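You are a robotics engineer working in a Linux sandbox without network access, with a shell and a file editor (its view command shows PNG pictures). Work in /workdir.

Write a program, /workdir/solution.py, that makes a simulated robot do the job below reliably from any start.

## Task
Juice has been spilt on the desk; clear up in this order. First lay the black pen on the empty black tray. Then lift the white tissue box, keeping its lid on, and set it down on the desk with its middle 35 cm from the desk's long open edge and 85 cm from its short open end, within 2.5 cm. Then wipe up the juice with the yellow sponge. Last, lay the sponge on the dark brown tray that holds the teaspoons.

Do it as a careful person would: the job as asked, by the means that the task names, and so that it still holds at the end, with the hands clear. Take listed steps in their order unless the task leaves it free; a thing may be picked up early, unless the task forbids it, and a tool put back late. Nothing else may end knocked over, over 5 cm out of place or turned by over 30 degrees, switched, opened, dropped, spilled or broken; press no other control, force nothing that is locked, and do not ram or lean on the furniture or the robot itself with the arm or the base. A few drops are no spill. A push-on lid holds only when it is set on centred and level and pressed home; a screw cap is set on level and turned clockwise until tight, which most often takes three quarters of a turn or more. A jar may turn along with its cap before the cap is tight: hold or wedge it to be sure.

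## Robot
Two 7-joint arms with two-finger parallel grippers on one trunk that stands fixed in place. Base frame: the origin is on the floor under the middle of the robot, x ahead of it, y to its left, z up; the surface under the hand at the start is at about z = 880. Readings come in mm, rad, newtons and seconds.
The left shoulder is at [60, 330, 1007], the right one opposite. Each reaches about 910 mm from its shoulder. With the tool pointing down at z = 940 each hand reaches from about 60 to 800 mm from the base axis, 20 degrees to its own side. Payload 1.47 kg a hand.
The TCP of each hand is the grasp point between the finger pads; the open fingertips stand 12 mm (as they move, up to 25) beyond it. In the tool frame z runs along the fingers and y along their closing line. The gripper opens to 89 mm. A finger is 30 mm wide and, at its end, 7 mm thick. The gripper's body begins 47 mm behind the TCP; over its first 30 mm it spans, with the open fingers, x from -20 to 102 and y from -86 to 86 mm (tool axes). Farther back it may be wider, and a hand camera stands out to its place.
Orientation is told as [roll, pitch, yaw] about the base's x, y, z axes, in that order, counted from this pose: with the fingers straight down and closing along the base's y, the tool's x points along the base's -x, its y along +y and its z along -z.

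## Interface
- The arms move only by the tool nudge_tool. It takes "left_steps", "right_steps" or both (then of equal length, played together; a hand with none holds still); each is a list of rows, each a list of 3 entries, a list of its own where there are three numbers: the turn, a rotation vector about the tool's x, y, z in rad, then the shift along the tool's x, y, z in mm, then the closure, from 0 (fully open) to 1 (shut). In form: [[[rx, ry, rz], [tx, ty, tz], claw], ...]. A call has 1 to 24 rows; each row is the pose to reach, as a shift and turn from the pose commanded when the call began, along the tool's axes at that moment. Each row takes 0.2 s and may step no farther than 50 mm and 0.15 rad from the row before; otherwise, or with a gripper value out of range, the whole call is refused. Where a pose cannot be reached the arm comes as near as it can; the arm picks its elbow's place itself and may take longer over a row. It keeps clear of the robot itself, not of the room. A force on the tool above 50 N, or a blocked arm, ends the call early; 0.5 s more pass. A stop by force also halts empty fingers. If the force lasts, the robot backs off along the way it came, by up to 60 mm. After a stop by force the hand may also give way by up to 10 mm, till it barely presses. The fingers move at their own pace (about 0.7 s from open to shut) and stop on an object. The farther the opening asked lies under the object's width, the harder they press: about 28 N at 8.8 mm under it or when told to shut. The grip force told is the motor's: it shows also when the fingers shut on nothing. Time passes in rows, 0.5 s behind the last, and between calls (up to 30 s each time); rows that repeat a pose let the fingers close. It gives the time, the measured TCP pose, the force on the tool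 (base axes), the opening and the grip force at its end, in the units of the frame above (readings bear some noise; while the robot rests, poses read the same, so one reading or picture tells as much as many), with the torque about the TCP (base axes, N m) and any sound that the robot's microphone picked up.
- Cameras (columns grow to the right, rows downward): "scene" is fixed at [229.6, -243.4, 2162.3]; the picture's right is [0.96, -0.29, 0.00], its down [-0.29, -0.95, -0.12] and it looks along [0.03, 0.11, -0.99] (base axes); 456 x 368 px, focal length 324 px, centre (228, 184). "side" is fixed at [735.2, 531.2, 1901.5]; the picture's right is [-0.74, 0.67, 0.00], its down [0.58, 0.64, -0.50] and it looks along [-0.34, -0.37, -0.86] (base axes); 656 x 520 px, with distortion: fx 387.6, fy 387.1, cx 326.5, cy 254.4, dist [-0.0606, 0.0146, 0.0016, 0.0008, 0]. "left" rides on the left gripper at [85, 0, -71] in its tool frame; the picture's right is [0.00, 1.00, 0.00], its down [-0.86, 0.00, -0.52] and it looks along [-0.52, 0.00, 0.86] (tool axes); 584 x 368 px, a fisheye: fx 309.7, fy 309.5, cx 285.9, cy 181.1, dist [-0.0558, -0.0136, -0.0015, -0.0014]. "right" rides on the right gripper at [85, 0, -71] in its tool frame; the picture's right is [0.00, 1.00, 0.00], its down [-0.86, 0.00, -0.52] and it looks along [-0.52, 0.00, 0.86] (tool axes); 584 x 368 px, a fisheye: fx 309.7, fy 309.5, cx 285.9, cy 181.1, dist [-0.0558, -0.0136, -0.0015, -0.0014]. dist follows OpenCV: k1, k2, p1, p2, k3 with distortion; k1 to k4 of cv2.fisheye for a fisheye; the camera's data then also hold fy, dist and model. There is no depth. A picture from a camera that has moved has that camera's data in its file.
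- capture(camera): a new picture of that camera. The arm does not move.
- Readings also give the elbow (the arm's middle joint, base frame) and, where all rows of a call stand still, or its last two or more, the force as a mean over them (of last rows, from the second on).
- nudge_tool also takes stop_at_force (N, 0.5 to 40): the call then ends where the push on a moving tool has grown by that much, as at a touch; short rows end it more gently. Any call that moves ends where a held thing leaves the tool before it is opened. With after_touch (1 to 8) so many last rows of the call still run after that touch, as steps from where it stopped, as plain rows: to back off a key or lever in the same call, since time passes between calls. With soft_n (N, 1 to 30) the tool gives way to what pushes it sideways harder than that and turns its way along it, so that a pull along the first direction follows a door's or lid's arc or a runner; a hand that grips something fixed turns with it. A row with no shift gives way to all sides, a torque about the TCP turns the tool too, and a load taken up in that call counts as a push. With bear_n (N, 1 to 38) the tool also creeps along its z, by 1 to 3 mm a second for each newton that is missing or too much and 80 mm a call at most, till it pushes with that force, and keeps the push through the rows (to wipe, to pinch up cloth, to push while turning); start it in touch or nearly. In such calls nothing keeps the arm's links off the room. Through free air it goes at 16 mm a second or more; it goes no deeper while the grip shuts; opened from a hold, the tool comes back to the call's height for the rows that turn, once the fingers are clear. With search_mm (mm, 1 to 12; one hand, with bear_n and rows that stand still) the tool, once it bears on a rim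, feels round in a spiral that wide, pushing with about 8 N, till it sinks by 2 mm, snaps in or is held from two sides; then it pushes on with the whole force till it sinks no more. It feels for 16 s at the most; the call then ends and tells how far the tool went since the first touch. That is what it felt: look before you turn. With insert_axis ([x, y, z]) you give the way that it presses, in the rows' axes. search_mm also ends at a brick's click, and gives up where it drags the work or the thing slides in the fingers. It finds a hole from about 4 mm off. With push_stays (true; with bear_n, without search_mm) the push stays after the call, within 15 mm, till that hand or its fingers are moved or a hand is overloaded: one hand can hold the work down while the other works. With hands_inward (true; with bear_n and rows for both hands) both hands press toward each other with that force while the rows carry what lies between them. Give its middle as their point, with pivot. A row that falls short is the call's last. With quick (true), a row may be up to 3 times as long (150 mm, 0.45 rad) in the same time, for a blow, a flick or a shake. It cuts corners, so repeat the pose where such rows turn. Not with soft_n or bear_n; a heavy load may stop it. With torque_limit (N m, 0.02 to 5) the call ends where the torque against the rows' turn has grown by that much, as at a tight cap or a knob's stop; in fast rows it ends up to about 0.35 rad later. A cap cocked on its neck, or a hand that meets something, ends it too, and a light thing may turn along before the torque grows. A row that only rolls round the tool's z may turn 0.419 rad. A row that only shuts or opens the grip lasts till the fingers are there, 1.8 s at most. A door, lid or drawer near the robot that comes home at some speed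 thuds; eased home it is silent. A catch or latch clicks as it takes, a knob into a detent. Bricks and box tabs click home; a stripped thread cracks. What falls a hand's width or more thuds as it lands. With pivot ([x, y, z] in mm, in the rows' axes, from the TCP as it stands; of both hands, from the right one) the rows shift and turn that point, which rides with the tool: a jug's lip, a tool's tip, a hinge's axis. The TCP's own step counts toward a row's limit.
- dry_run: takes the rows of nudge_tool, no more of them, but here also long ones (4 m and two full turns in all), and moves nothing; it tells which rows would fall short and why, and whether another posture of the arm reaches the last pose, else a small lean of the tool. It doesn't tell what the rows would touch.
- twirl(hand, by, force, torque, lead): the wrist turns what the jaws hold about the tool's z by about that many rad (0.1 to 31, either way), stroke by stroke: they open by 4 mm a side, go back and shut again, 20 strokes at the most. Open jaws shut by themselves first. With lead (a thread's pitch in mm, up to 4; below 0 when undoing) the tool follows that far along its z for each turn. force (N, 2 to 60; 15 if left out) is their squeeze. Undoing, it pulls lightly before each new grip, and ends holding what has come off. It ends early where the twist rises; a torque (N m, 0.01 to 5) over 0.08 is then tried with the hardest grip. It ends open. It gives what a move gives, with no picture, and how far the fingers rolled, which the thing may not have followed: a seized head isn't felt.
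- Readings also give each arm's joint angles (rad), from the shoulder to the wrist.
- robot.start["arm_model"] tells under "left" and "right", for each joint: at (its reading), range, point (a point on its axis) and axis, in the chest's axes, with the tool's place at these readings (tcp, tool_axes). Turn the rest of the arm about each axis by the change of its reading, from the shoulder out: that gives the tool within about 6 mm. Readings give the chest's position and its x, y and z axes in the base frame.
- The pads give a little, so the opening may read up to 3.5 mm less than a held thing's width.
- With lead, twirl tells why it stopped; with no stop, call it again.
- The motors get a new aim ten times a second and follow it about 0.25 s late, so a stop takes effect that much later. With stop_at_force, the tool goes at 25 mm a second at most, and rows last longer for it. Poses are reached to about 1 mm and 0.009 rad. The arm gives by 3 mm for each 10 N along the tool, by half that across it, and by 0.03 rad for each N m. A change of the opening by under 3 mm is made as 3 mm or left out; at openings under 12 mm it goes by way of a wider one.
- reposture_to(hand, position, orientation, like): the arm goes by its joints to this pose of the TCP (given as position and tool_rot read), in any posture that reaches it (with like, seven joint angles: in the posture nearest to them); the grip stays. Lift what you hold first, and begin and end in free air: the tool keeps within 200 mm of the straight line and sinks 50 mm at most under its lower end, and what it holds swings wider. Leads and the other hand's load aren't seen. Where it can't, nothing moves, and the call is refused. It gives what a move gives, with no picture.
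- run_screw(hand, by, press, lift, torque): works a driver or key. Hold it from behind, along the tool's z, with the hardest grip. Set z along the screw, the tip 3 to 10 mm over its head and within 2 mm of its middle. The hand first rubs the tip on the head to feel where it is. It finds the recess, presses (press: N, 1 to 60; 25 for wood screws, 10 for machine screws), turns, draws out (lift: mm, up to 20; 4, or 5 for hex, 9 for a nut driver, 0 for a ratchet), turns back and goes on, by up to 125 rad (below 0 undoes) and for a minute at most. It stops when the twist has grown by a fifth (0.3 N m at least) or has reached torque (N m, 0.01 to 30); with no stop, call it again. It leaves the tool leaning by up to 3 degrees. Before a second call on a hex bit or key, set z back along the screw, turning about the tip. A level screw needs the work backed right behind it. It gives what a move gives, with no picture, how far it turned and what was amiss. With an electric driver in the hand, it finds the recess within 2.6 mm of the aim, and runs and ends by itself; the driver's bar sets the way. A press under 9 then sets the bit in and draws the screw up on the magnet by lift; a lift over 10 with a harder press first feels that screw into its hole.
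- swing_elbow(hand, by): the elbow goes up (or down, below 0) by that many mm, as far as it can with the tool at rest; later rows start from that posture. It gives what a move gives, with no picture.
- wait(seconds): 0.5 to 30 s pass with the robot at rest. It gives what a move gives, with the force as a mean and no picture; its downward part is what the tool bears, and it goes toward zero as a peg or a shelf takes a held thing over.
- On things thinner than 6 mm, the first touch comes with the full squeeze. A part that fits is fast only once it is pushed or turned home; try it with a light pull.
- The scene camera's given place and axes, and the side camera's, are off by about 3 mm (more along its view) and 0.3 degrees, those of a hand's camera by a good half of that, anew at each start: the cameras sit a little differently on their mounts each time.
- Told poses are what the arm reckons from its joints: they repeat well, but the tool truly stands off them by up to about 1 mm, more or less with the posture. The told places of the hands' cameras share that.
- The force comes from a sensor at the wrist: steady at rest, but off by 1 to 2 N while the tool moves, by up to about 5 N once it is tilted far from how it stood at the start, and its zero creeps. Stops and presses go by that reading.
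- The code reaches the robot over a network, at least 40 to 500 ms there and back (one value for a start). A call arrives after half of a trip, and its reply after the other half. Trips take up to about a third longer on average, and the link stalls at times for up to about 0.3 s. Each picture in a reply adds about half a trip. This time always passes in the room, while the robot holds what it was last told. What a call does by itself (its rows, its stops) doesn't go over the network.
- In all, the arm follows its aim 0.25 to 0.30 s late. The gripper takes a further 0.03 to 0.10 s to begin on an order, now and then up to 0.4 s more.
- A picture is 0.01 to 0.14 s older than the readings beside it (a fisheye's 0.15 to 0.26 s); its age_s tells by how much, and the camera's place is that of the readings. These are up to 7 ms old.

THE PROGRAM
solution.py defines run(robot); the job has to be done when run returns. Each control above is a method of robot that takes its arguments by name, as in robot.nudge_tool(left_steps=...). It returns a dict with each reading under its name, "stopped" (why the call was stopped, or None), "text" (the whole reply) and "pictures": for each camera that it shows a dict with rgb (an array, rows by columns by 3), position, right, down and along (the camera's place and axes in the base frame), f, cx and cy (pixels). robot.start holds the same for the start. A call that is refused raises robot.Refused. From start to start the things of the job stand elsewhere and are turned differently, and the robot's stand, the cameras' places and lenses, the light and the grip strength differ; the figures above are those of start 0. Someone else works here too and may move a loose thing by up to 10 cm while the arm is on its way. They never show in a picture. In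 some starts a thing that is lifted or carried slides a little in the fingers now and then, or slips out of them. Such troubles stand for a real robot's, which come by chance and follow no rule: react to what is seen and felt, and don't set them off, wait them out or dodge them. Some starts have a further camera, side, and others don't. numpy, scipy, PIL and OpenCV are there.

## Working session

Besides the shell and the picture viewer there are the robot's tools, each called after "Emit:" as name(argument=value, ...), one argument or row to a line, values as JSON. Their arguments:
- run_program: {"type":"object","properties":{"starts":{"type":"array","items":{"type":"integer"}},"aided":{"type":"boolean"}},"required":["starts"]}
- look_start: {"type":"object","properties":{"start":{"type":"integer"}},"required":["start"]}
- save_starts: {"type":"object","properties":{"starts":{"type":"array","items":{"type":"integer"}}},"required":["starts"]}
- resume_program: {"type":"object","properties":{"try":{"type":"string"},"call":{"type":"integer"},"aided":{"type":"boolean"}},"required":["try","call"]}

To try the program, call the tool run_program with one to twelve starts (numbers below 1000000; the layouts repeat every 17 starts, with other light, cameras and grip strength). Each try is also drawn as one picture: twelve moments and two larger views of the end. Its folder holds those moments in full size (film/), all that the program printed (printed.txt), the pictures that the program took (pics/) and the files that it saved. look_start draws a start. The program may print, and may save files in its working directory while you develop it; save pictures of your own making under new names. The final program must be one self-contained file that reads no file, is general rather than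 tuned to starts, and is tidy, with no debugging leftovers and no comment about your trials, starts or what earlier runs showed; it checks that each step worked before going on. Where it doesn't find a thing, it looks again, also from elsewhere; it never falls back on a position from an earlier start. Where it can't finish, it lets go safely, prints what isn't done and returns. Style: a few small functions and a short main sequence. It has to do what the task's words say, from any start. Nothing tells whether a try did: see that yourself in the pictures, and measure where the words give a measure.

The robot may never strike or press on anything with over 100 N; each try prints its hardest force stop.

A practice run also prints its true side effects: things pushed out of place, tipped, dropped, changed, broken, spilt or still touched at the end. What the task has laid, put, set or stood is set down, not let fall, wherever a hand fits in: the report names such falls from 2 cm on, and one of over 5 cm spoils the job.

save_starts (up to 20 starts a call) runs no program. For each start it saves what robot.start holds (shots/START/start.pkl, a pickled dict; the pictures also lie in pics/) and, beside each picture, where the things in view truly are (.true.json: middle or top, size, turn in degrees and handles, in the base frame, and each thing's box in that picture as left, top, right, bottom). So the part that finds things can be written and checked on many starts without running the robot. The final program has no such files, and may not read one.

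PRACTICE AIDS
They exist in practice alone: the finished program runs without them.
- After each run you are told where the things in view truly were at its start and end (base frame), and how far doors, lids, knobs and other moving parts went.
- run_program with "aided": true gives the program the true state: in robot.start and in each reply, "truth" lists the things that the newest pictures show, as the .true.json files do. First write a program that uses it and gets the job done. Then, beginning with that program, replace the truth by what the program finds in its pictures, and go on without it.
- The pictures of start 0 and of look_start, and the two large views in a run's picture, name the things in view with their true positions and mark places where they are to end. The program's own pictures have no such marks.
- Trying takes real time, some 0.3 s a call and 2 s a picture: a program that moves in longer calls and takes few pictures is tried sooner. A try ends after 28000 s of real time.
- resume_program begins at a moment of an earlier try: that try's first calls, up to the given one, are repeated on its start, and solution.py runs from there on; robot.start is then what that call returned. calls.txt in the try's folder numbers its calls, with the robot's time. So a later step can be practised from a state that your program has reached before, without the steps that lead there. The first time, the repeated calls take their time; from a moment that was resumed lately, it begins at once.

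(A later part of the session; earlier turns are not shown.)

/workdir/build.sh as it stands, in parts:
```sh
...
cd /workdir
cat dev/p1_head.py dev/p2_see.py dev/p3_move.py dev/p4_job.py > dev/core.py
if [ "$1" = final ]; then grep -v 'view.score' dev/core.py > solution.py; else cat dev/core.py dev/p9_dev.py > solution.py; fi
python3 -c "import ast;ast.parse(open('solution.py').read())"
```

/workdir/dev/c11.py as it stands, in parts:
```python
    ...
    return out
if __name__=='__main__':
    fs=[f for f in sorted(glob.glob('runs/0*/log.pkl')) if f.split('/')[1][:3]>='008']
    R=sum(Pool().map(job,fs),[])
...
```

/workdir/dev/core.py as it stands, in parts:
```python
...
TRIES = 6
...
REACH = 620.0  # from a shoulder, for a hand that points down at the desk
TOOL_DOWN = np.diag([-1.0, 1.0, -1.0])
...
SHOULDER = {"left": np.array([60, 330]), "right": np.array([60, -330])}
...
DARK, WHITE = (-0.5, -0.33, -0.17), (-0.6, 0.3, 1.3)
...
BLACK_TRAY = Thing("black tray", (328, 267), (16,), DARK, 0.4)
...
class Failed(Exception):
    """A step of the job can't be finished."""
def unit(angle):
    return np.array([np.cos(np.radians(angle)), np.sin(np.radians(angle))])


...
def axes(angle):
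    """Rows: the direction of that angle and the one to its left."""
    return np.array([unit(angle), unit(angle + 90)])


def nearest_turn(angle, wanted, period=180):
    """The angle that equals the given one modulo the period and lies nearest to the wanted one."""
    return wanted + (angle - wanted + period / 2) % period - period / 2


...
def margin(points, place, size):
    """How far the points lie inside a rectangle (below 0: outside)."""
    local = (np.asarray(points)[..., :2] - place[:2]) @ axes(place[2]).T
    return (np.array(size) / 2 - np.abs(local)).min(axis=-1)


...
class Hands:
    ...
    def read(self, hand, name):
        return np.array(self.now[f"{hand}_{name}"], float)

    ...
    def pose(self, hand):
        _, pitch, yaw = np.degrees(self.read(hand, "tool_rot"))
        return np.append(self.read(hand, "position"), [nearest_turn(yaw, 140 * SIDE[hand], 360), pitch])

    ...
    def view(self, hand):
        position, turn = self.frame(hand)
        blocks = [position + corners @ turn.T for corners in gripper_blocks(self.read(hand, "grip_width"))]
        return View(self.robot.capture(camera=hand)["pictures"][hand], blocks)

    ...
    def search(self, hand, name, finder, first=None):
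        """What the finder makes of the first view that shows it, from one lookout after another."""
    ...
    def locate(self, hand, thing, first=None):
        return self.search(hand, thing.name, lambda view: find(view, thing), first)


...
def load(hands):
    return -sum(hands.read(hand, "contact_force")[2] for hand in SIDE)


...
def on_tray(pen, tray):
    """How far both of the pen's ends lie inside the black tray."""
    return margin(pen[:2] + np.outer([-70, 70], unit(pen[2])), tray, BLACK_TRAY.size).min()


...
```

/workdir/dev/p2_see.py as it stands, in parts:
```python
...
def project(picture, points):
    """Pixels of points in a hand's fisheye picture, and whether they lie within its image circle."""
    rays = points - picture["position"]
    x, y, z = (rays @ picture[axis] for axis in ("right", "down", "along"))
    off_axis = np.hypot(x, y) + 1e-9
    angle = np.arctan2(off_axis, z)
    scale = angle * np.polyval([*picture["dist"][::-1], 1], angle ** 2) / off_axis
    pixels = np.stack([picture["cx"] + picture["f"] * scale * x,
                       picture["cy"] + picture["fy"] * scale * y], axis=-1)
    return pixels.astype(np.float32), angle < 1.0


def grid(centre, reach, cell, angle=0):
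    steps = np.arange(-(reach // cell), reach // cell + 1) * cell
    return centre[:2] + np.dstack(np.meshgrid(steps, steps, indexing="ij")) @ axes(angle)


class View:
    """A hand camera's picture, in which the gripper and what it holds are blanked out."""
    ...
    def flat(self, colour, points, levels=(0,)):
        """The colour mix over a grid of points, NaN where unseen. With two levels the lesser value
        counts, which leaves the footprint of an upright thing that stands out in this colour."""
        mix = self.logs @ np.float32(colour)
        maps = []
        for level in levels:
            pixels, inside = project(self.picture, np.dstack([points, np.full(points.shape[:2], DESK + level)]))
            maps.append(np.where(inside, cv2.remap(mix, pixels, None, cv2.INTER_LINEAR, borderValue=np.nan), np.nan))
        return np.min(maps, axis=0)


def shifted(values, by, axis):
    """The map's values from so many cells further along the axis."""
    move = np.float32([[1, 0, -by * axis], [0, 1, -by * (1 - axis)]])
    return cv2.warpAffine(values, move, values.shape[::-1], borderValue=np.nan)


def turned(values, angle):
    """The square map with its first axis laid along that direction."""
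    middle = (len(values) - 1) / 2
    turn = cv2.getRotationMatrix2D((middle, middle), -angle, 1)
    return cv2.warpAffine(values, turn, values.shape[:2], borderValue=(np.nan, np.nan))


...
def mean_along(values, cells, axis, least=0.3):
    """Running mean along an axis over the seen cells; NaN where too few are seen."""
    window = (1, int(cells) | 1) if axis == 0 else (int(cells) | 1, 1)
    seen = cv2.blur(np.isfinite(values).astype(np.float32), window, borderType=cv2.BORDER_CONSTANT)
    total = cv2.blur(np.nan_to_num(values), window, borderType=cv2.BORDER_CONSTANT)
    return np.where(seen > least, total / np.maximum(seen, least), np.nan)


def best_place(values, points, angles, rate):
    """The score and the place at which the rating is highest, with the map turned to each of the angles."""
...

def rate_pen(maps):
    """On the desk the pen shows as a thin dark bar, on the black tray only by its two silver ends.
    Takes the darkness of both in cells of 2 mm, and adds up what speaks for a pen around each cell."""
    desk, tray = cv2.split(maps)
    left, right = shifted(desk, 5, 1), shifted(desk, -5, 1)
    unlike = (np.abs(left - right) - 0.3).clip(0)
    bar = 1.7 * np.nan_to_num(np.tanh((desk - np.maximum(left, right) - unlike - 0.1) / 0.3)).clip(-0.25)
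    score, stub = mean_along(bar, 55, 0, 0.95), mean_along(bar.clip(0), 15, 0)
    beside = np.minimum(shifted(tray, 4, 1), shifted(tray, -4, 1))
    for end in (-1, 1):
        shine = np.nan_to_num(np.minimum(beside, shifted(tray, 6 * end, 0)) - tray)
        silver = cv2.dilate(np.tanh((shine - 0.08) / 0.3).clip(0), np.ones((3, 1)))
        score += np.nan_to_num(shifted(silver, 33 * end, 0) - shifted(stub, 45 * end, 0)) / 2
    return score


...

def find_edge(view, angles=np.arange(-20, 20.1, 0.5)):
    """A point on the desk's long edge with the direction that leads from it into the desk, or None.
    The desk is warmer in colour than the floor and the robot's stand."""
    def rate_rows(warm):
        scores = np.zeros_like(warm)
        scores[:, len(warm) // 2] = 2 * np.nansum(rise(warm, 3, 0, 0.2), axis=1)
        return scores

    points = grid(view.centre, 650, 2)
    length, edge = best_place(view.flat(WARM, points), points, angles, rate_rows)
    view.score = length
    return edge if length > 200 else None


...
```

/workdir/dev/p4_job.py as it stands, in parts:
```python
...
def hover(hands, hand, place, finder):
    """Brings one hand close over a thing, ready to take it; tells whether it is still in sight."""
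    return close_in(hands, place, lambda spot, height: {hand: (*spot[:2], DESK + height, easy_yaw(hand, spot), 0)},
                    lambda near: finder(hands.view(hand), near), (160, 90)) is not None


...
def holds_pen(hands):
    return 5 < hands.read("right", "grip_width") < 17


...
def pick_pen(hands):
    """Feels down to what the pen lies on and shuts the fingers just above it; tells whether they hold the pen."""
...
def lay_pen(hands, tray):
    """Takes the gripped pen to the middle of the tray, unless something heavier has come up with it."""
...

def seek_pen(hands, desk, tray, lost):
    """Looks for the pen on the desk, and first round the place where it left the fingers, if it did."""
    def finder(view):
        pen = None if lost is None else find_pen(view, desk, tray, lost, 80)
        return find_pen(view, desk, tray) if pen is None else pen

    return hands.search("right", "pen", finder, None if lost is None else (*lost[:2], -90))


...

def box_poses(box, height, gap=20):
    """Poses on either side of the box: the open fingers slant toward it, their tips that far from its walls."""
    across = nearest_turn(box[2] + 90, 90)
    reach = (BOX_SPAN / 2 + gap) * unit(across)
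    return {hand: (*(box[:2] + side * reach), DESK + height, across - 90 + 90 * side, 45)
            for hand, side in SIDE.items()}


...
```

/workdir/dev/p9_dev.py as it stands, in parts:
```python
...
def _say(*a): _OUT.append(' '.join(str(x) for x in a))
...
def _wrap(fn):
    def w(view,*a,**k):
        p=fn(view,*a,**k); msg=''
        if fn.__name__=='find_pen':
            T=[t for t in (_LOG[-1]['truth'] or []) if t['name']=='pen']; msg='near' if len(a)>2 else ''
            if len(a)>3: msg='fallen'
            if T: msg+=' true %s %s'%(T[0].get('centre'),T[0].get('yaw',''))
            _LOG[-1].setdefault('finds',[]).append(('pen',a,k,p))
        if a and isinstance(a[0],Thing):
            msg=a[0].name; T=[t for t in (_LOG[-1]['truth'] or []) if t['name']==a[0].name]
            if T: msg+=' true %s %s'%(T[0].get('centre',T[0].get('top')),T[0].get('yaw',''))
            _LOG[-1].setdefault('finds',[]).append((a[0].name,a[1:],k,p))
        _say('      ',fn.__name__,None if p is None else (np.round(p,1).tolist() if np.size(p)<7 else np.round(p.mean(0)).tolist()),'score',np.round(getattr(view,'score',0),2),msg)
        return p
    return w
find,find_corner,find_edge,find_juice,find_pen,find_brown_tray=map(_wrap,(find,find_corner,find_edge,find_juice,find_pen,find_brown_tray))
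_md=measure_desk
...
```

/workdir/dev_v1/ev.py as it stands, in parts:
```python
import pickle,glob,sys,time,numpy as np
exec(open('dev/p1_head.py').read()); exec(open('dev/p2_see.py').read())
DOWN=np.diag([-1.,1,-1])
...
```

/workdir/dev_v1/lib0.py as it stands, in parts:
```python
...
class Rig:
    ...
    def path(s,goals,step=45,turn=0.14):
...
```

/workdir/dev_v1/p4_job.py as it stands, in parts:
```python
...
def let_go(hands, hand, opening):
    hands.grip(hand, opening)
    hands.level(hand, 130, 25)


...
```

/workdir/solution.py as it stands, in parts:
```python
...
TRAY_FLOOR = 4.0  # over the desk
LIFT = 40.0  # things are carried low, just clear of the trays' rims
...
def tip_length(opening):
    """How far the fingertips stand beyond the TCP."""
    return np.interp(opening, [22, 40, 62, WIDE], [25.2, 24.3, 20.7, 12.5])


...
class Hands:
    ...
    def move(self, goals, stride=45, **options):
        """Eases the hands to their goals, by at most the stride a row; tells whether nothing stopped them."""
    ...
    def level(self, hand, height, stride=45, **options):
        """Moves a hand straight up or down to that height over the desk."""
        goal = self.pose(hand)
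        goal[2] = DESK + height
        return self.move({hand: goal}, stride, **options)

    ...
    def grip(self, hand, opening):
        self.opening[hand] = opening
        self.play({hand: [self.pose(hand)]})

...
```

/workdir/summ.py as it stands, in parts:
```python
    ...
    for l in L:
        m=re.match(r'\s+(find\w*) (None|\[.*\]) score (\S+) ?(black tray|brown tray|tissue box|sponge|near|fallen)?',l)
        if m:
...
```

View /workdir/pics/c13.png

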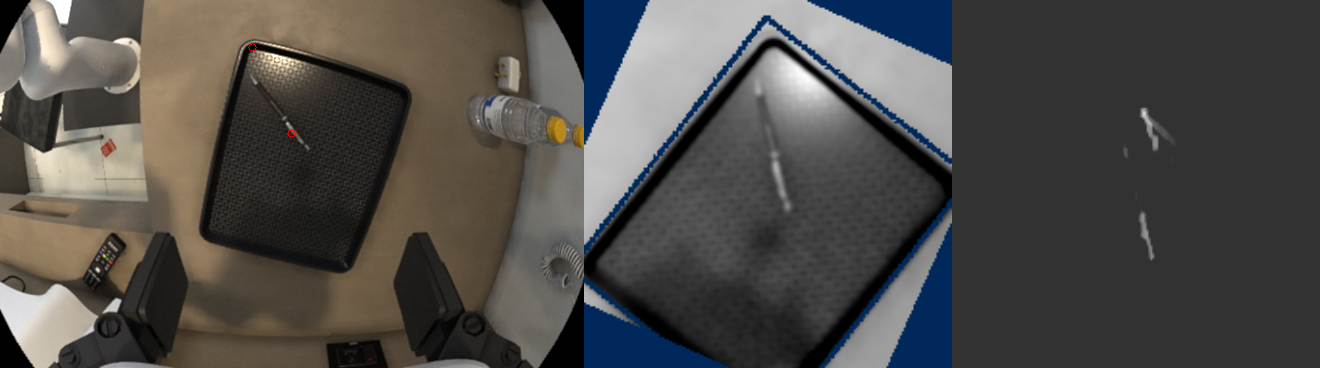

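```bash
cd /workdir && cat > dev/c15.py <<'EOF'
import sys,pickle,cv2,numpy as np,glob,time
sys.path.insert(0,'dev'); import core; from core import *; from c2 import mk
from multiprocessing import Pool
cv2.setNumThreads(1)
def rate_bar(values, least, contrast):
    left, right = shifted(values, 5, 1), shifted(values, -5, 1)
    unlike = (np.abs(left - right) - 0.3).clip(0)
    bar = np.nan_to_num(np.tanh((values - np.maximum(left, right) - unlike - least) / contrast)).clip(-0.25)
    stub = np.nan_to_num(mean_along(bar.clip(0), 15, 0))
    return mean_along(bar, 65, 0, 0.95) - np.nan_to_num(shifted(stub, 45, 0) + shifted(stub, -45, 0)) / 2
def change_map(view,before,tray):
    points = grid(tray, 300, 2)
    now, then = (cv2.GaussianBlur(v.flat(DARK, points, (8,)), (0,0), 1.2) for v in (view, before))
    d = now - then; d -= np.nanmedian(d)
    return points, np.where(margin(points, tray, BLACK_TRAY.size) > 0, np.abs(d), d.clip(0))
def job(f):
    log=pickle.load(open(f,'rb'))
    E=[e for e in log if e['cam']=='right' and 'put_pen' in e['who'] and e.get('finds') and e['finds'][0][0]=='black tray' and e['finds'][0][3] is not None]
    if len(E)<2: return []
    b=mk(E[0]); tray=E[0]['finds'][0][3]; out=[]
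    for e in E[1:3]:
        if np.abs(e['pic']['position']-E[0]['pic']['position']).max()>10: continue
        pts,ch=change_map(mk(e),b,tray)
        s,p=best_place(ch,pts,np.arange(0,180,3),lambda a:rate_bar(a,0.02,0.12))
        T=[t for t in e['truth'] if t['name']=='pen']; pen=np.append(T[0]['centre'][:2],T[0]['yaw']) if T else None
        err=None if pen is None else np.append((p[:2]-pen[:2])@axes(pen[2]).T,nearest_turn(p[2]-pen[2],0)).round().tolist()
        im=cv2.cvtColor((np.nan_to_num(ch)*500).clip(0,255).astype(np.uint8),cv2.COLOR_GRAY2BGR); im[np.isnan(ch)]=(90,40,0); im=im[50:-50,50:-50].copy()
        name=f.split('/')[1][1:].replace('_start','/'); cv2.putText(im,'%s %.2f'%(name,s),(2,12),0,0.45,(0,255,255))
        out.append((round(float(s),2),name,e['n'],err,pen is not None and round(on_tray(pen,tray)),im))
    return out
if __name__=='__main__':
    fs=[f for f in sorted(glob.glob('runs/0*/log.pkl')) if f.split('/')[1][:3]>='010']
    R=sorted(sum(Pool().map(job,fs),[]),key=lambda r:r[0])
    for r in R: print(r[:5])
    ims=[r[5] for r in R][:24]
    cv2.imwrite('pics/c15.png',np.vstack([np.hstack(ims[i:i+6]) for i in range(0,24,6)]))
EOF
time python3 dev/c15.py
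```

```text
(0.19, '12/19', 20, [231.0, 190.0, 42.0], -235)
(0.34, '11/18', 24, [150.0, 5.0, -53.0], 72)
(0.39, '10/13', 21, [56.0, 8.0, 2.0], -228)
(0.42, '12/19', 37, [-8.0, 11.0, -4.0], 76)
(0.45, '11/12', 45, [-8.0, 318.0, 36.0], 33)
(0.49, '11/10', 30, [-234.0, 209.0, -88.0], 68)
(0.5, '11/11', 28, [22.0, -6.0, 6.0], 91)
(0.5, '12/20', 25, [-1.0, 6.0, 13.0], 66)
(0.51, '10/13', 38, [11.0, 11.0, -5.0], 89)
(0.52, '12/26', 23, [-2.0, 2.0, -4.0], -145)
(0.54, '12/23', 29, [43.0, 157.0, -44.0], 71)
(0.55, '10/11', 27, [25.0, -6.0, 11.0], 99)
(0.58, '10/12', 24, [10.0, 324.0, 24.0], 61)
(0.59, '11/13', 24, [-2.0, 14.0, -3.0], 88)
(0.6, '12/32', 26, [20.0, -9.0, 12.0], 68)
(0.61, '12/26', 42, [-3.0, 6.0, 10.0], 94)
(0.62, '12/21', 22, [4.0, 4.0, 3.0], -183)
(0.63, '12/22', 22, [-12.0, -14.0, 4.0], 25)
(0.63, '12/34', 37, [-5.0, 11.0, 0.0], 61)
(0.66, '10/10', 57, [-12.0, -1.0, 5.0], 42)
(0.67, '10/10', 24, [4.0, 8.0, -1.0], 42)
(0.67, '11/14', 24, [25.0, -7.0, 9.0], 64)
(0.68, '10/15', 26, [28.0, -8.0, 8.0], 67)
(0.69, '12/24', 29, [6.0, 10.0, -4.0], 64)
(0.7, '10/14', 25, [17.0, -6.0, 9.0], 62)
(0.7, '12/27', 28, [-203.0, 213.0, 84.0], 75)
(0.77, '10/9', 26, [5.0, 9.0, -4.0], 92)
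(0.78, '12/29', 24, [121.0, 55.0, -72.0], 64)
(0.81, '10/16', 26, [-19.0, 157.0, 35.0], 91)
(0.81, '11/12', 20, [1.0, -0.0, -2.0], -137)
(0.82, '12/21', 42, [6.0, -4.0, 5.0], 93)
(0.85, '12/34', 20, [-12.0, -2.0, 1.0], -174)
(0.93, '12/25', 24, [-45.0, -148.0, -44.0], 77)
real	0m6.656s
user	0m11.716s
sys	0m0.692s
```

View /workdir/pics/c15.png

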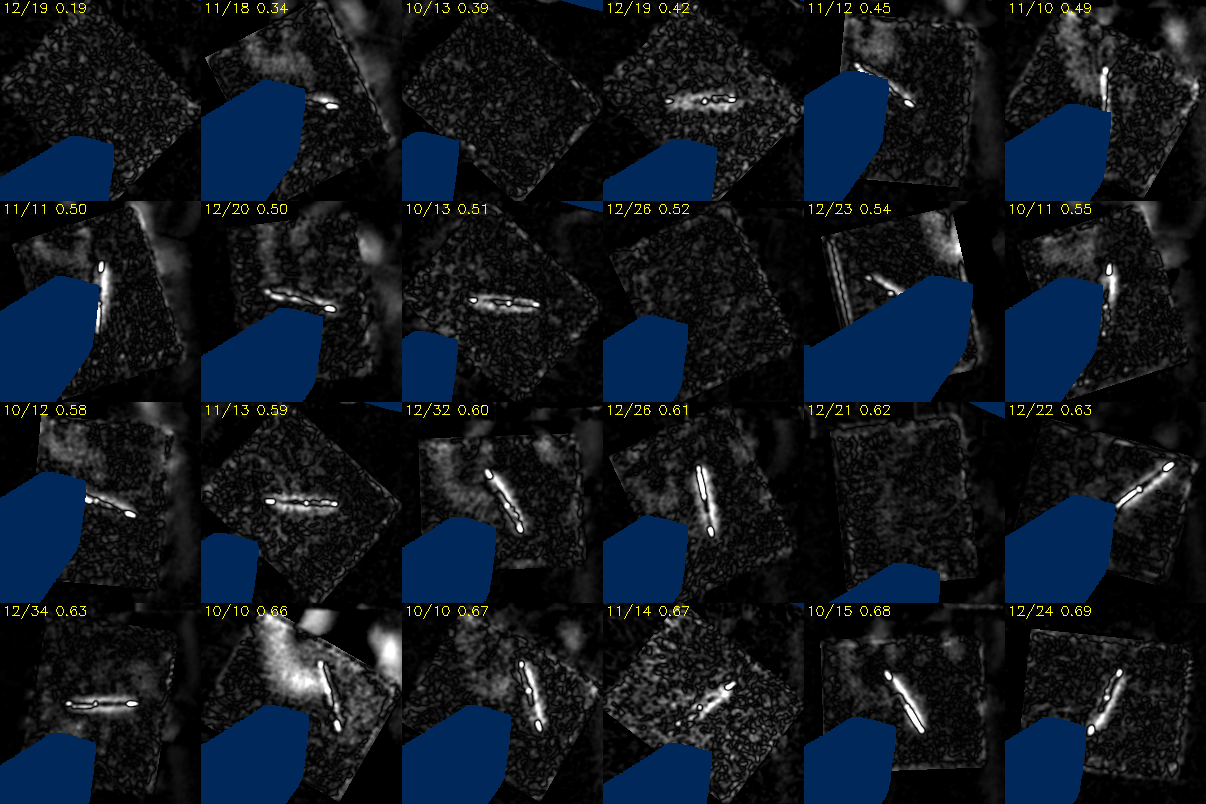

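```bash
cd /workdir && cat > dev/c15.py <<'EOF'
import sys,pickle,cv2,numpy as np,glob,time
sys.path.insert(0,'dev'); import core; from core import *; from c2 import mk
from multiprocessing import Pool
cv2.setNumThreads(1)
def rate_change(change):
    bar = np.nan_to_num(change - np.maximum(shifted(change, 9, 1), shifted(change, -9, 1)))
    bar = cv2.blur(bar,(3,1))
    stub = np.nan_to_num(mean_along(bar.clip(0), 15, 0))
    return mean_along(bar, 71, 0, 0.95) - np.nan_to_num(shifted(stub, 47, 0) + shifted(stub, -47, 0)) / 2
def change_map(view,before,tray):
    points = grid(tray, 300, 2)
    now, then = (cv2.GaussianBlur(v.flat(DARK, points, (8,)), (0,0), 1) for v in (view, before))
    now -= np.nanmedian(now - then)
    darker, lighter = now - cv2.dilate(then, np.ones((3, 3))), cv2.erode(then, np.ones((3, 3))) - now
    change = np.maximum(darker, lighter * (margin(points, tray, BLACK_TRAY.size) > 0))
    return points, np.tanh(change.clip(0) / 0.15)
def job(f):
    log=pickle.load(open(f,'rb'))
    E=[e for e in log if e['cam']=='right' and 'put_pen' in e['who'] and e.get('finds') and e['finds'][0][0]=='black tray' and e['finds'][0][3] is not None]
    if len(E)<2: return []
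    b=mk(E[0]); tray=E[0]['finds'][0][3]; out=[]
    for e in E[1:3]:
        if np.abs(e['pic']['position']-E[0]['pic']['position']).max()>10: continue
        pts,ch=change_map(mk(e),b,tray)
        s,p=best_place(ch,pts,np.arange(0,180,3),rate_change)
        T=[t for t in e['truth'] if t['name']=='pen']; pen=np.append(T[0]['centre'][:2],T[0]['yaw']) if T else None
        err=None if pen is None else np.append((p[:2]-pen[:2])@axes(pen[2]).T,nearest_turn(p[2]-pen[2],0)).round().tolist()
        im=cv2.cvtColor((np.nan_to_num(ch)*255).clip(0,255).astype(np.uint8),cv2.COLOR_GRAY2BGR); im[np.isnan(ch)]=(90,40,0)
        for q in p[:2]+np.outer([-80,80],unit(p[2])): cv2.circle(im,tuple((((q-tray[:2])/2+150).astype(int))[::-1]),3,(0,0,255))
        im=cv2.resize(im,(200,200),interpolation=cv2.INTER_AREA)
        name=f.split('/')[1][1:].replace('_start','/'); cv2.putText(im,'%s %.2f'%(name,s),(2,12),0,0.45,(0,255,255))
        out.append((round(float(s),2),name,e['n'],err,pen is not None and round(on_tray(pen,tray)),im))
    return out
if __name__=='__main__':
    fs=[f for f in sorted(glob.glob('runs/0*/log.pkl')) if f.split('/')[1][:3]>='010']
    R=sorted(sum(Pool().map(job,fs),[]),key=lambda r:r[0])
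    print(' '.join('%.2f %s %s %s|'%(r[0],r[1],[int(x) for x in r[3]],r[4]) for r in R))
    ims=[r[5] for r in R][:24]
    cv2.imwrite('pics/c15.png',np.vstack([np.hstack(ims[i:i+6]) for i in range(0,24,6)]))
EOF
time python3 dev/c15.py
```

```text
0.15 10/13 [70, 14, 5] -228| 0.15 12/19 [422, -48, 39] -235| 0.20 12/34 [179, 107, -84] 61| 0.21 10/10 [47, 6, 11] 42| 0.22 12/22 [11, -14, -2] 25| 0.23 11/11 [51, -6, 9] 91| 0.23 11/12 [42, 8, -12] 33| 0.23 12/19 [-100, -3, 20] 76| 0.25 10/13 [-46, 6, 10] 89| 0.26 10/14 [10, -11, 3] 62| 0.26 11/13 [-30, 15, 6] 88| 0.27 11/18 [25, 10, -14] 72| 0.27 12/21 [-14, 5, 6] -183| 0.28 10/11 [18, -4, 8] 99| 0.28 10/9 [-47, 13, 5] 92| 0.28 11/14 [34, -3, 9] 64| 0.28 12/26 [-22, 13, 4] 94| 0.29 12/23 [-79, 8, 7] 71| 0.31 11/10 [-3, -2, -1] 68| 0.36 12/24 [-18, 11, 5] 64| 0.36 12/27 [-6, -2, 0] 75| 0.37 10/16 [22, 1, 2] 91| 0.39 10/15 [-1, -8, 2] 67| 0.39 12/29 [9, 7, -6] 64| 0.40 10/12 [41, 14, 3] 61| 0.40 12/32 [-7, -9, 3] 68| 0.42 12/21 [2, -3, -1] 93| 0.42 12/25 [-30, -161, -50] 77| 0.42 12/26 [-6, 0, -4] -145| 0.45 12/20 [-8, 5, 7] 66| 0.46 10/10 [2, 8, -1] 42| 0.55 11/12 [-3, -4, 4] -137| 0.57 12/34 [-18, -2, 1] -174|/workdir/dev/c15.py:16: RuntimeWarning: overflow encountered in divide
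  return points, np.tanh(change.clip(0) / 0.15)
/workdir/dev/c15.py:16: RuntimeWarning: overflow encountered in divide
  return points, np.tanh(change.clip(0) / 0.15)

real	0m6.853s
user	0m11.465s
sys	0m0.553s
```

View /workdir/pics/c15.png

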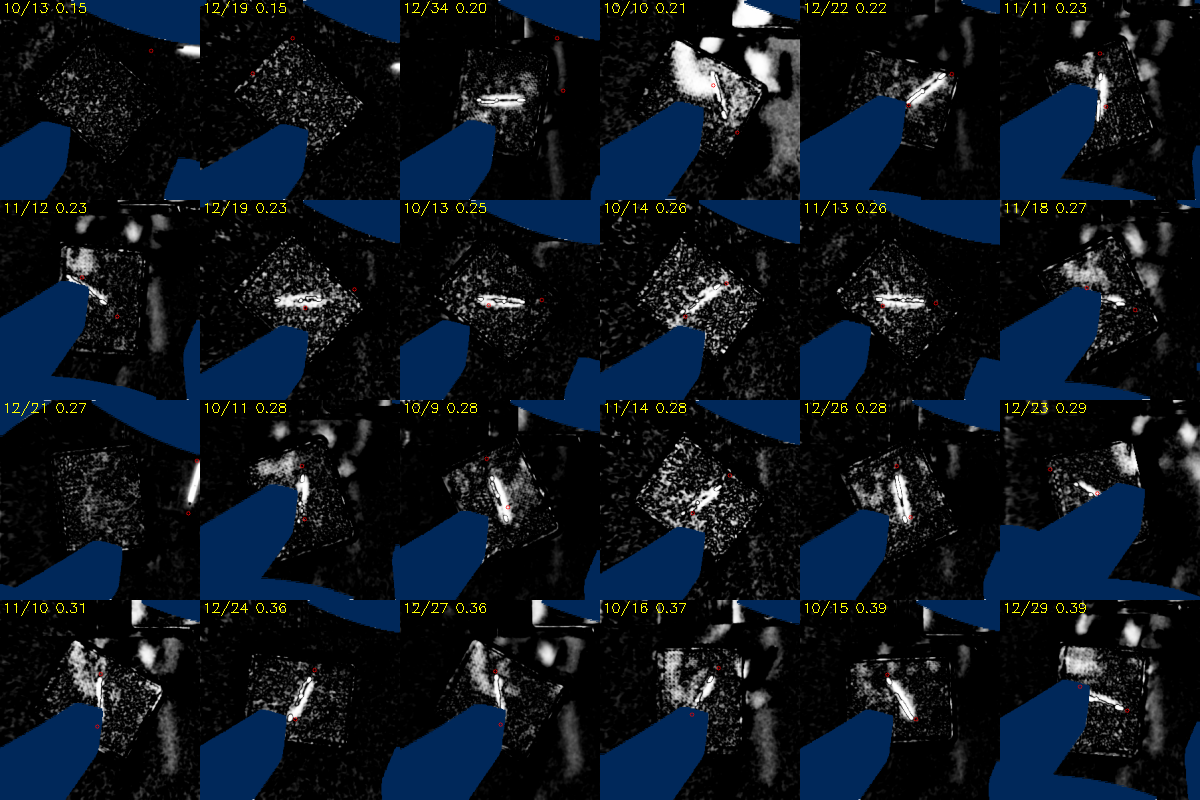

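```bash
cd /workdir && python3 - <<'EOF'
s=open('dev/c15.py').read()
a=s.index('def rate_change'); b=s.index('def job')
s=s[:a]+'''def rate_change(change):
    band = cv2.blur(np.nan_to_num(change), (7, 1))
    bar = band - np.maximum(shifted(band, 10, 1), shifted(band, -10, 1)).clip(0)
    stub = np.nan_to_num(mean_along(bar.clip(0), 15, 0))
    return mean_along(bar, 69, 0, 0.95) - np.nan_to_num(shifted(stub, 46, 0) + shifted(stub, -46, 0)) / 2
def change_map(view,before,tray):
    points = grid(tray, 300, 2)
    change = view.flat(DARK, points, (8,)) - before.flat(DARK, points, (8,))
    change = cv2.GaussianBlur(change, (0, 0), 1.2) - mean_along(mean_along(change, 21, 0), 21, 1)
    return points, np.where(points[...,0]>EDGE,np.abs(change).clip(0,0.5),np.nan)
'''+s[b:]
s=s.replace("    b=mk(E[0]);","    global EDGE; EDGE=[t for l in log for t in (l['truth'] or []) if t['name']=='desk top'][0]['top'][0]-358-30\n    b=mk(E[0]);")
s=s.replace("np.nan_to_num(ch)*255","np.nan_to_num(ch)*500").replace("round(float(s),2)","round(float(s),3)").replace("'%.2f %s %s %s|'","'%.3f %s %s %s|'")
open('dev/c15.py','w').write(s)
EOF
time python3 dev/c15.py
```

```text
0.034 12/19 [55, 8, 54] -235| 0.067 11/18 [66, -4, -23] 72| 0.072 12/19 [-2, -1, 2] 76| 0.078 12/23 [-118, -29, -44] 71| 0.092 10/13 [53, 4, -1] -228| 0.103 11/14 [17, -4, 3] 64| 0.103 12/34 [-1, -1, 0] 61| 0.111 10/13 [-2, 4, -2] 89| 0.112 11/13 [-1, 4, 0] 88| 0.117 10/14 [16, -5, 3] 62| 0.124 12/20 [-4, 5, 1] 66| 0.131 12/24 [3, 4, -1] 64| 0.139 12/21 [0, 3, 3] -183| 0.154 12/26 [-9, 273, 10] 94| 0.155 12/22 [5, -4, -2] 25| 0.158 12/27 [-60, 274, -6] 75| 0.164 10/12 [122, 254, 3] 61| 0.165 10/10 [-11, 216, -16] 42| 0.167 11/10 [-80, 258, 2] 68| 0.168 12/29 [140, 248, 0] 64| 0.170 11/12 [-48, 74, 13] -137| 0.171 10/10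 [4, 2, -1] 42| 0.171 10/16 [188, -108, 2] 91| 0.171 10/9 [-4, 7, 2] 92| 0.171 11/12 [128, 277, 15] 33| 0.171 12/34 [-18, 0, 1] -174| 0.172 12/32 [-4, -3, -3] 68| 0.176 12/25 [-40, -150, -41] 77| 0.184 10/11 [116, -197, 2] 99| 0.185 11/11 [104, -205, 0] 91| 0.194 12/26 [4, 5, 2] -145| 0.198 12/21 [2, 1, -1] 93| 0.200 10/15 [-4, -2, -1] 67|
real	0m7.779s
user	0m11.887s
sys	0m0.750s
```

View /workdir/pics/c15.png

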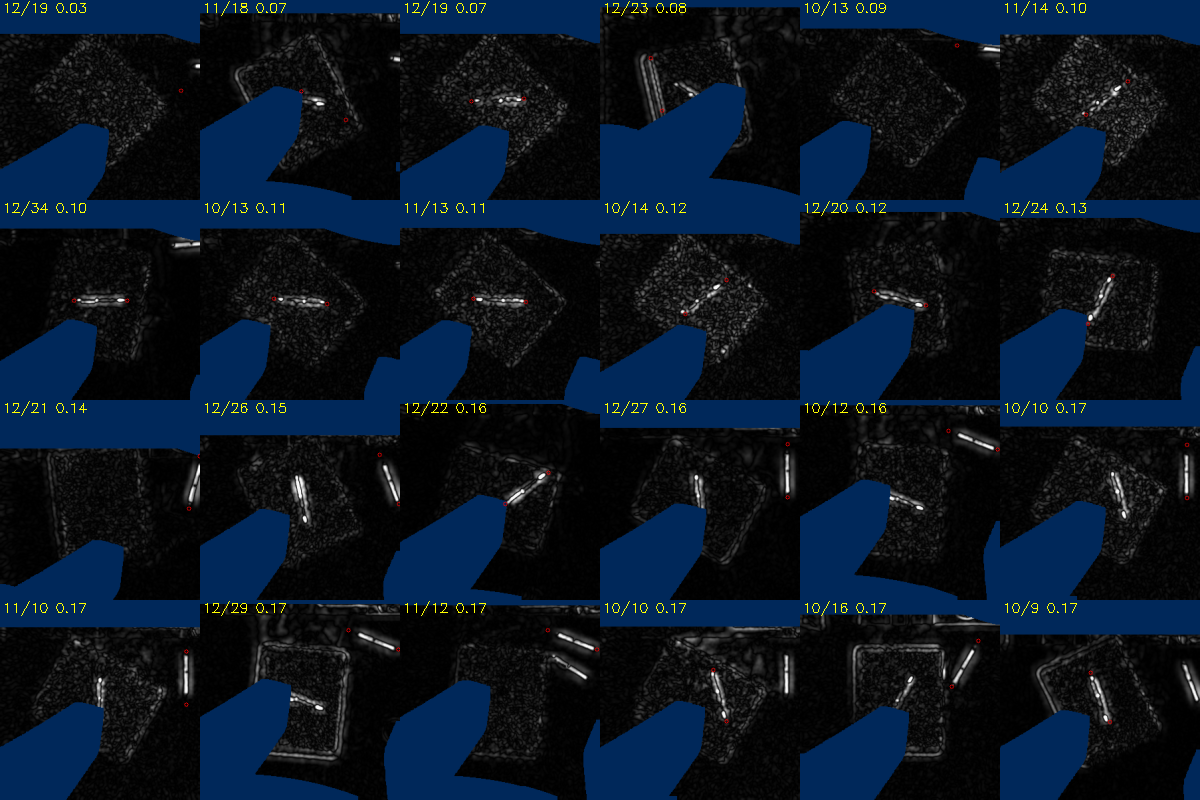

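```bash
cd /workdir && cat > dev/c16.py <<'EOF'
import sys,pickle,cv2,numpy as np,glob
sys.path.insert(0,'dev'); from core import *
for r in ('012_start29','012_start23','010_start16','012_start24'):
    log=pickle.load(open(f'runs/{r}/log.pkl','rb')); print(r)
    for e in log[:14]:
        h=e['cam']; n=e['now']; R=Rotation.from_euler('xyz',n[h+'_tool_rot']).as_matrix()@TOOL_DOWN
        cam=R.T@(e['pic']['position']-np.array(n[h+'_position'])); al=R.T@e['pic']['along']; ri=R.T@e['pic']['right']
        f=e.get('finds',[[None]*4])[0]
        print('  ',e['n'],h,cam.round(1),np.degrees([np.arctan2(al[0],al[2]),al[1],ri[0]]).round(2),'age',e['pic'].get('age_s'),n[h+'_position'],np.degrees(n[h+'_tool_rot']).round(1),f[0],None if f[3] is None else np.round(f[3],1))
EOF
python3 dev/c16.py | grep -E 'start|tray'
```

```text
012_start29
   7 right [ 85.1  -0.1 -70.3] [-31.17  -0.12  -0.07] age 0.201 [370.5, -300.4, 1244.4] [  0.4  14.9 -14.6] black tray [ 492.9 -469.8  175. ]
   24 right [ 85.3  -0.1 -70.2] [-31.21  -0.12  -0.05] age 0.194 [370.9, -300.6, 1246.2] [  0.1  15.2 -15. ] black tray [ 491.6 -467.9  175. ]
012_start23
   7 right [ 85.2  -0.4 -70.3] [-31.08   0.04   0.17] age 0.18 [370.1, -300.4, 1245.3] [  0.1  14.8 -14.9] black tray [ 482.5 -633.5   13. ]
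   29 right [ 84.9  -0.4 -70. ] [-31.03   0.09   0.12] age 0.196 [370.3, -299.5, 1245.0] [  0.1  14.9 -15. ] black tray [ 481.1 -632.1   13. ]
010_start16
   7 right [ 85.   -0.1 -70.2] [-31.15   0.04   0.06] age 0.229 [369.6, -301.0, 1244.3] [  0.3  15.  -14.7] black tray [ 409.  -525.6    0. ]
   26 right [ 85.   -0.6 -70.4] [-31.12   0.1    0.1 ] age 0.24 [370.4, -299.7, 1245.0] [ -0.1  15.1 -14.9] black tray [ 407.8 -525.4    0. ]
012_start24
   7 right [ 85.3  -0.  -69.6] [-31.16  -0.09   0.  ] age 0.184 [372.1, -300.4, 1244.8] [  0.3  15.  -14.7] black tray [ 399.8 -461.2   84. ]
   29 right [ 84.4   0.1 -70.4] [-31.06  -0.06  -0.04] age 0.18 [369.5, -299.3, 1244.1] [  0.   14.7 -15.1] black tray [ 400.9 -461.1   84. ]
```

```bash
cd /workdir && python3 - <<'EOF'
p='dev/p2_see.py'; s=open(p).read()
old=s[s.index('def rate_pen(maps'):s.index('def find_edge')]
new='''def rate_bar(signs):
    """The mean of the signs along a pen's length round each cell of 2 mm, less what runs on past its ends."""
    signs = np.nan_to_num(signs)
    stub = mean_along(signs.clip(0), 15, 0)
    return mean_along(signs, 61, 0, 0.95) - np.nan_to_num(shifted(stub, 45, 0) + shifted(stub, -45, 0)) / 2


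def find_pen(view, desk, tray, near=None):
    """The place of the thin dark bar on the bare desk, or None. With near, only that place is checked and trimmed."""
    def rate(dark):
        left, right = shifted(dark, 5, 1), shifted(dark, -5, 1)
        unlike = (np.abs(left - right) - 0.3).clip(0)
        return allowed * rate_bar(np.tanh((dark - np.maximum(left, right) - unlike - 0.1) / 0.3).clip(-0.25))

    points = grid(view.centre, 500, 2) if near is None else grid(near, 130, 2)
    dark, white = cv2.GaussianBlur(view.flat(DARK, points, (7,)), (3, 3), 1), view.flat(WHITE, points)
    bare = (margin(points, tray, BLACK_TRAY.size) < -3) & ((points - desk[:2]) @ unit(desk[2]) > -2)
    if near is None:
        bare &= np.linalg.norm(points - SHOULDER["right"], axis=2) < REACH
        bare &= white < np.nanmedian(white[bare]) + 0.65
        angles, allowed = np.arange(0, 180, 3), True
    else:
        angles, allowed = near[2] + np.arange(-8, 9, 2), np.linalg.norm(points - near[:2], axis=2) < 16
    score, place = best_place(np.where(bare, dark, np.nan), points, angles, rate)
    view.score = score
    return place if score > 0.32 else None


def find_pen_on_tray(darkening, tray, near):
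    """The black pen hardly shows on the black tray, but it does in how that has changed since it was empty."""
    def rate(aligned):
        band = cv2.blur(np.nan_to_num(aligned), (7, 1))
        return allowed * rate_bar(band - np.maximum(shifted(band, 10, 1), shifted(band, -10, 1)))

    points = grid(tray, len(darkening), 2)
    change = cv2.GaussianBlur(darkening, (0, 0), 1.2) - mean_along(mean_along(darkening, 21, 0), 21, 1)
    change = np.where(margin(points, tray, BLACK_TRAY.size) > 0, np.abs(change), change).clip(0, 0.5)
    change[np.linalg.norm(points - near[:2], axis=2) > 180] = np.nan
    allowed = True
    score, place = best_place(change, points, np.arange(0, 180, 3), rate)
    return place if score > 0.05 else None


'''
s=s.replace(old,new)
s=s.replace('''        return allowed * rate_bar(band - np.maximum(shifted(band, 10, 1), shifted(band, -10, 1)))
''','''        return rate_bar(band - np.maximum(shifted(band, 10, 1), shifted(band, -10, 1)))
''').replace("    allowed = True\n    score, place = best_place(change, points, np.arange(0, 180, 3), rate)\n","    score, place = best_place(change, points, np.arange(0, 180, 3), rate)\n    View.score = score  # view.score\n")
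s=s.replace("borderValue=(np.nan, np.nan))","borderValue=np.nan)").replace("turn, values.shape[:2], borderValue","turn, values.shape, borderValue")
open(p,'w').write(s)
p='dev/p4_job.py'; s=open(p).read()
old=s[s.index('def seek_pen'):s.index('def box_poses')]
new='''def map_tray(hands, lookout):
    """The black tray's place and a map of its darkness."""
    tray = hands.locate("right", BLACK_TRAY, lookout)
    return tray, hands.view("right").flat(DARK, grid(tray, 280, 2), (8,))


def put_pen_on_tray(hands, desk):
    above = (*hands.locate("right", BLACK_TRAY)[:2], -90)
    (tray, empty), pen = map_tray(hands, above), None
    for attempt in range(TRIES):
        if pen is None:
            pen = hands.search("right", "pen", lambda view: find_pen(view, desk, tray))
        hands.opening["right"] = 40
        in_sight = hover(hands, "right", pen, lambda view, near: find_pen(view, desk, tray, near))
        if (in_sight or attempt > 0) and pick_pen(hands):
            lay_pen(hands, tray)
        laid, left_at = holds_pen(hands), hands.pose("right")[[0, 1, 3]]
        hands.let_go("right", 35)
        tray, dark = map_tray(hands, above)
        pen = left_at if laid else find_pen_on_tray(dark - empty, tray, left_at)
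        if pen is not None and on_tray(pen, tray) > 5:
            return
    raise Failed("the pen couldn't be brought to the tray")


'''
s=s.replace(old,new); open(p,'w').write(s)
EOF
grep -n "def grid" -A4 dev/p2_see.py
```

```text
15:def grid(centre, reach, cell, angle=0):
16-    steps = np.arange(-(reach // cell), reach // cell + 1) * cell
17-    return centre[:2] + np.dstack(np.meshgrid(steps, steps, indexing="ij")) @ axes(angle)
18-
19-
```

```bash
cd /workdir && python3 - <<'EOF'
p='dev/p2_see.py'; s=open(p).read()
old=s[s.index('def find_pen_on_tray'):s.index('def find_edge')]
new='''def find_pen_on_tray(view, tray, empty, near):
    """The black pen hardly shows on the black tray, but it does against the map of the tray when it was empty."""
    def rate(aligned):
        band = cv2.blur(np.nan_to_num(aligned), (7, 1))
        return rate_bar(band - np.maximum(shifted(band, 10, 1), shifted(band, -10, 1)))

    points, dark = map_tray(view, tray)
    darker = cv2.GaussianBlur(dark - empty, (0, 0), 1.2)
    detail = darker - mean_along(mean_along(darker, 21, 0), 21, 1)
    change = np.where(margin(points, tray, BLACK_TRAY.size) > 0, np.abs(detail), np.minimum(detail, darker))
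    change[np.linalg.norm(points - near[:2], axis=2) > 180] = 0
    score, place = best_place(change.clip(0, 0.5), points, np.arange(0, 180, 3), rate)
    view.score = score
    return place if score > 0.05 else None


'''
new='''def map_tray(view, tray):
    points = grid(tray, 280, 2)
    return points, view.flat(DARK, points, (8,))


'''+new
s=s.replace(old,new); open(p,'w').write(s)
p='dev/p4_job.py'; s=open(p).read()
old=s[s.index('def map_tray'):s.index('def box_poses')]
new='''def seek_pen(hands, desk, tray, empty, lost):
    """The pen's place. If it has left the fingers at the place lost, the hand is over the tray and looks there first."""
    if lost is not None:
        view = hands.view("right")
        for pen in (find_pen(view, desk, tray), find_pen_on_tray(view, tray, empty, lost)):
            if pen is not None:
                return pen
    return hands.search("right", "pen", lambda view: find_pen(view, desk, tray))


def put_pen_on_tray(hands, desk):
    above = (*hands.locate("right", BLACK_TRAY)[:2], -90)
    tray, lost = hands.locate("right", BLACK_TRAY, above), None
    _, empty = map_tray(hands.view("right"), tray)
    for attempt in range(TRIES):
        pen = seek_pen(hands, desk, tray, empty, lost)
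        if on_tray(pen, tray) > 5:
            return
        hands.opening["right"] = 40
        in_sight = hover(hands, "right", pen, lambda view, near: find_pen(view, desk, tray, near))
        if (in_sight or attempt > 0) and pick_pen(hands):
            lay_pen(hands, tray)
            lost = hands.pose("right")[[0, 1, 3]]
        laid = holds_pen(hands)
        hands.let_go("right", 35)
        tray = hands.locate("right", BLACK_TRAY, above)
        if laid and on_tray(lost, tray) > 30:
            return
    raise Failed("the pen couldn't be brought to the tray")


'''
s=s.replace(old,new); open(p,'w').write(s)

p='dev/p9_dev.py'; s=open(p).read()
s=s.replace("if fn.__name__=='find_pen':","if fn.__name__.startswith('find_pen'):").replace("if len(a)>3: msg='fallen'","if fn.__name__!='find_pen': msg='fallen'")
s=s.replace("append(('pen',a,k,p))","append((fn.__name__[5:],a,k,p))")
s=s.replace("find,find_corner,find_edge,find_juice,find_pen,find_brown_tray=map(_wrap,(find,","find_pen_on_tray,find,find_corner,find_edge,find_juice,find_pen,find_brown_tray=map(_wrap,(find_pen_on_tray,find,")
s=s.replace("np.round(getattr(view,'score',0),2)","np.round(getattr(view,'score',0),3)")
open(p,'w').write(s)
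EOF
cat > dev/t_drop.py <<'EOF'

# ======== test: let the pen go on the way, its middle at a chosen depth inside the tray's edge
_lay=lay_pen; _done=[]
def lay_pen(hands,tray):
    if _done: return _lay(hands,tray)
    _done.append(1)
    rest=tip_length(0)+TRAY_FLOOR
    hands.level("right",rest+LIFT,12)
    if not holds_pen(hands): _done.pop(); return
    p=hands.pose("right"); line=p[:2]+np.linspace(0,1,200)[:,None]*(tray[:2]-p[:2])
    want=[-35,-15,0,8,20,35,50,-5][int(abs(tray[0]*7+tray[1]*13))%8]
    q=line[np.abs(margin(line,tray,BLACK_TRAY.size)-want).argmin()]
    hands.move({"right":(*q,*p[2:])},25); hands.grip("right",30); hands.grip("right",0)
    _say('       DROP at depth',want,q.round())
def move_box(hands,desk): raise Failed('test ends')
EOF
./build.sh && cat dev/t_drop.py >> solution.py && python3 -c "import ast;ast.parse(open('/workdir/solution.py').read())"
```

```text
(no output)
```

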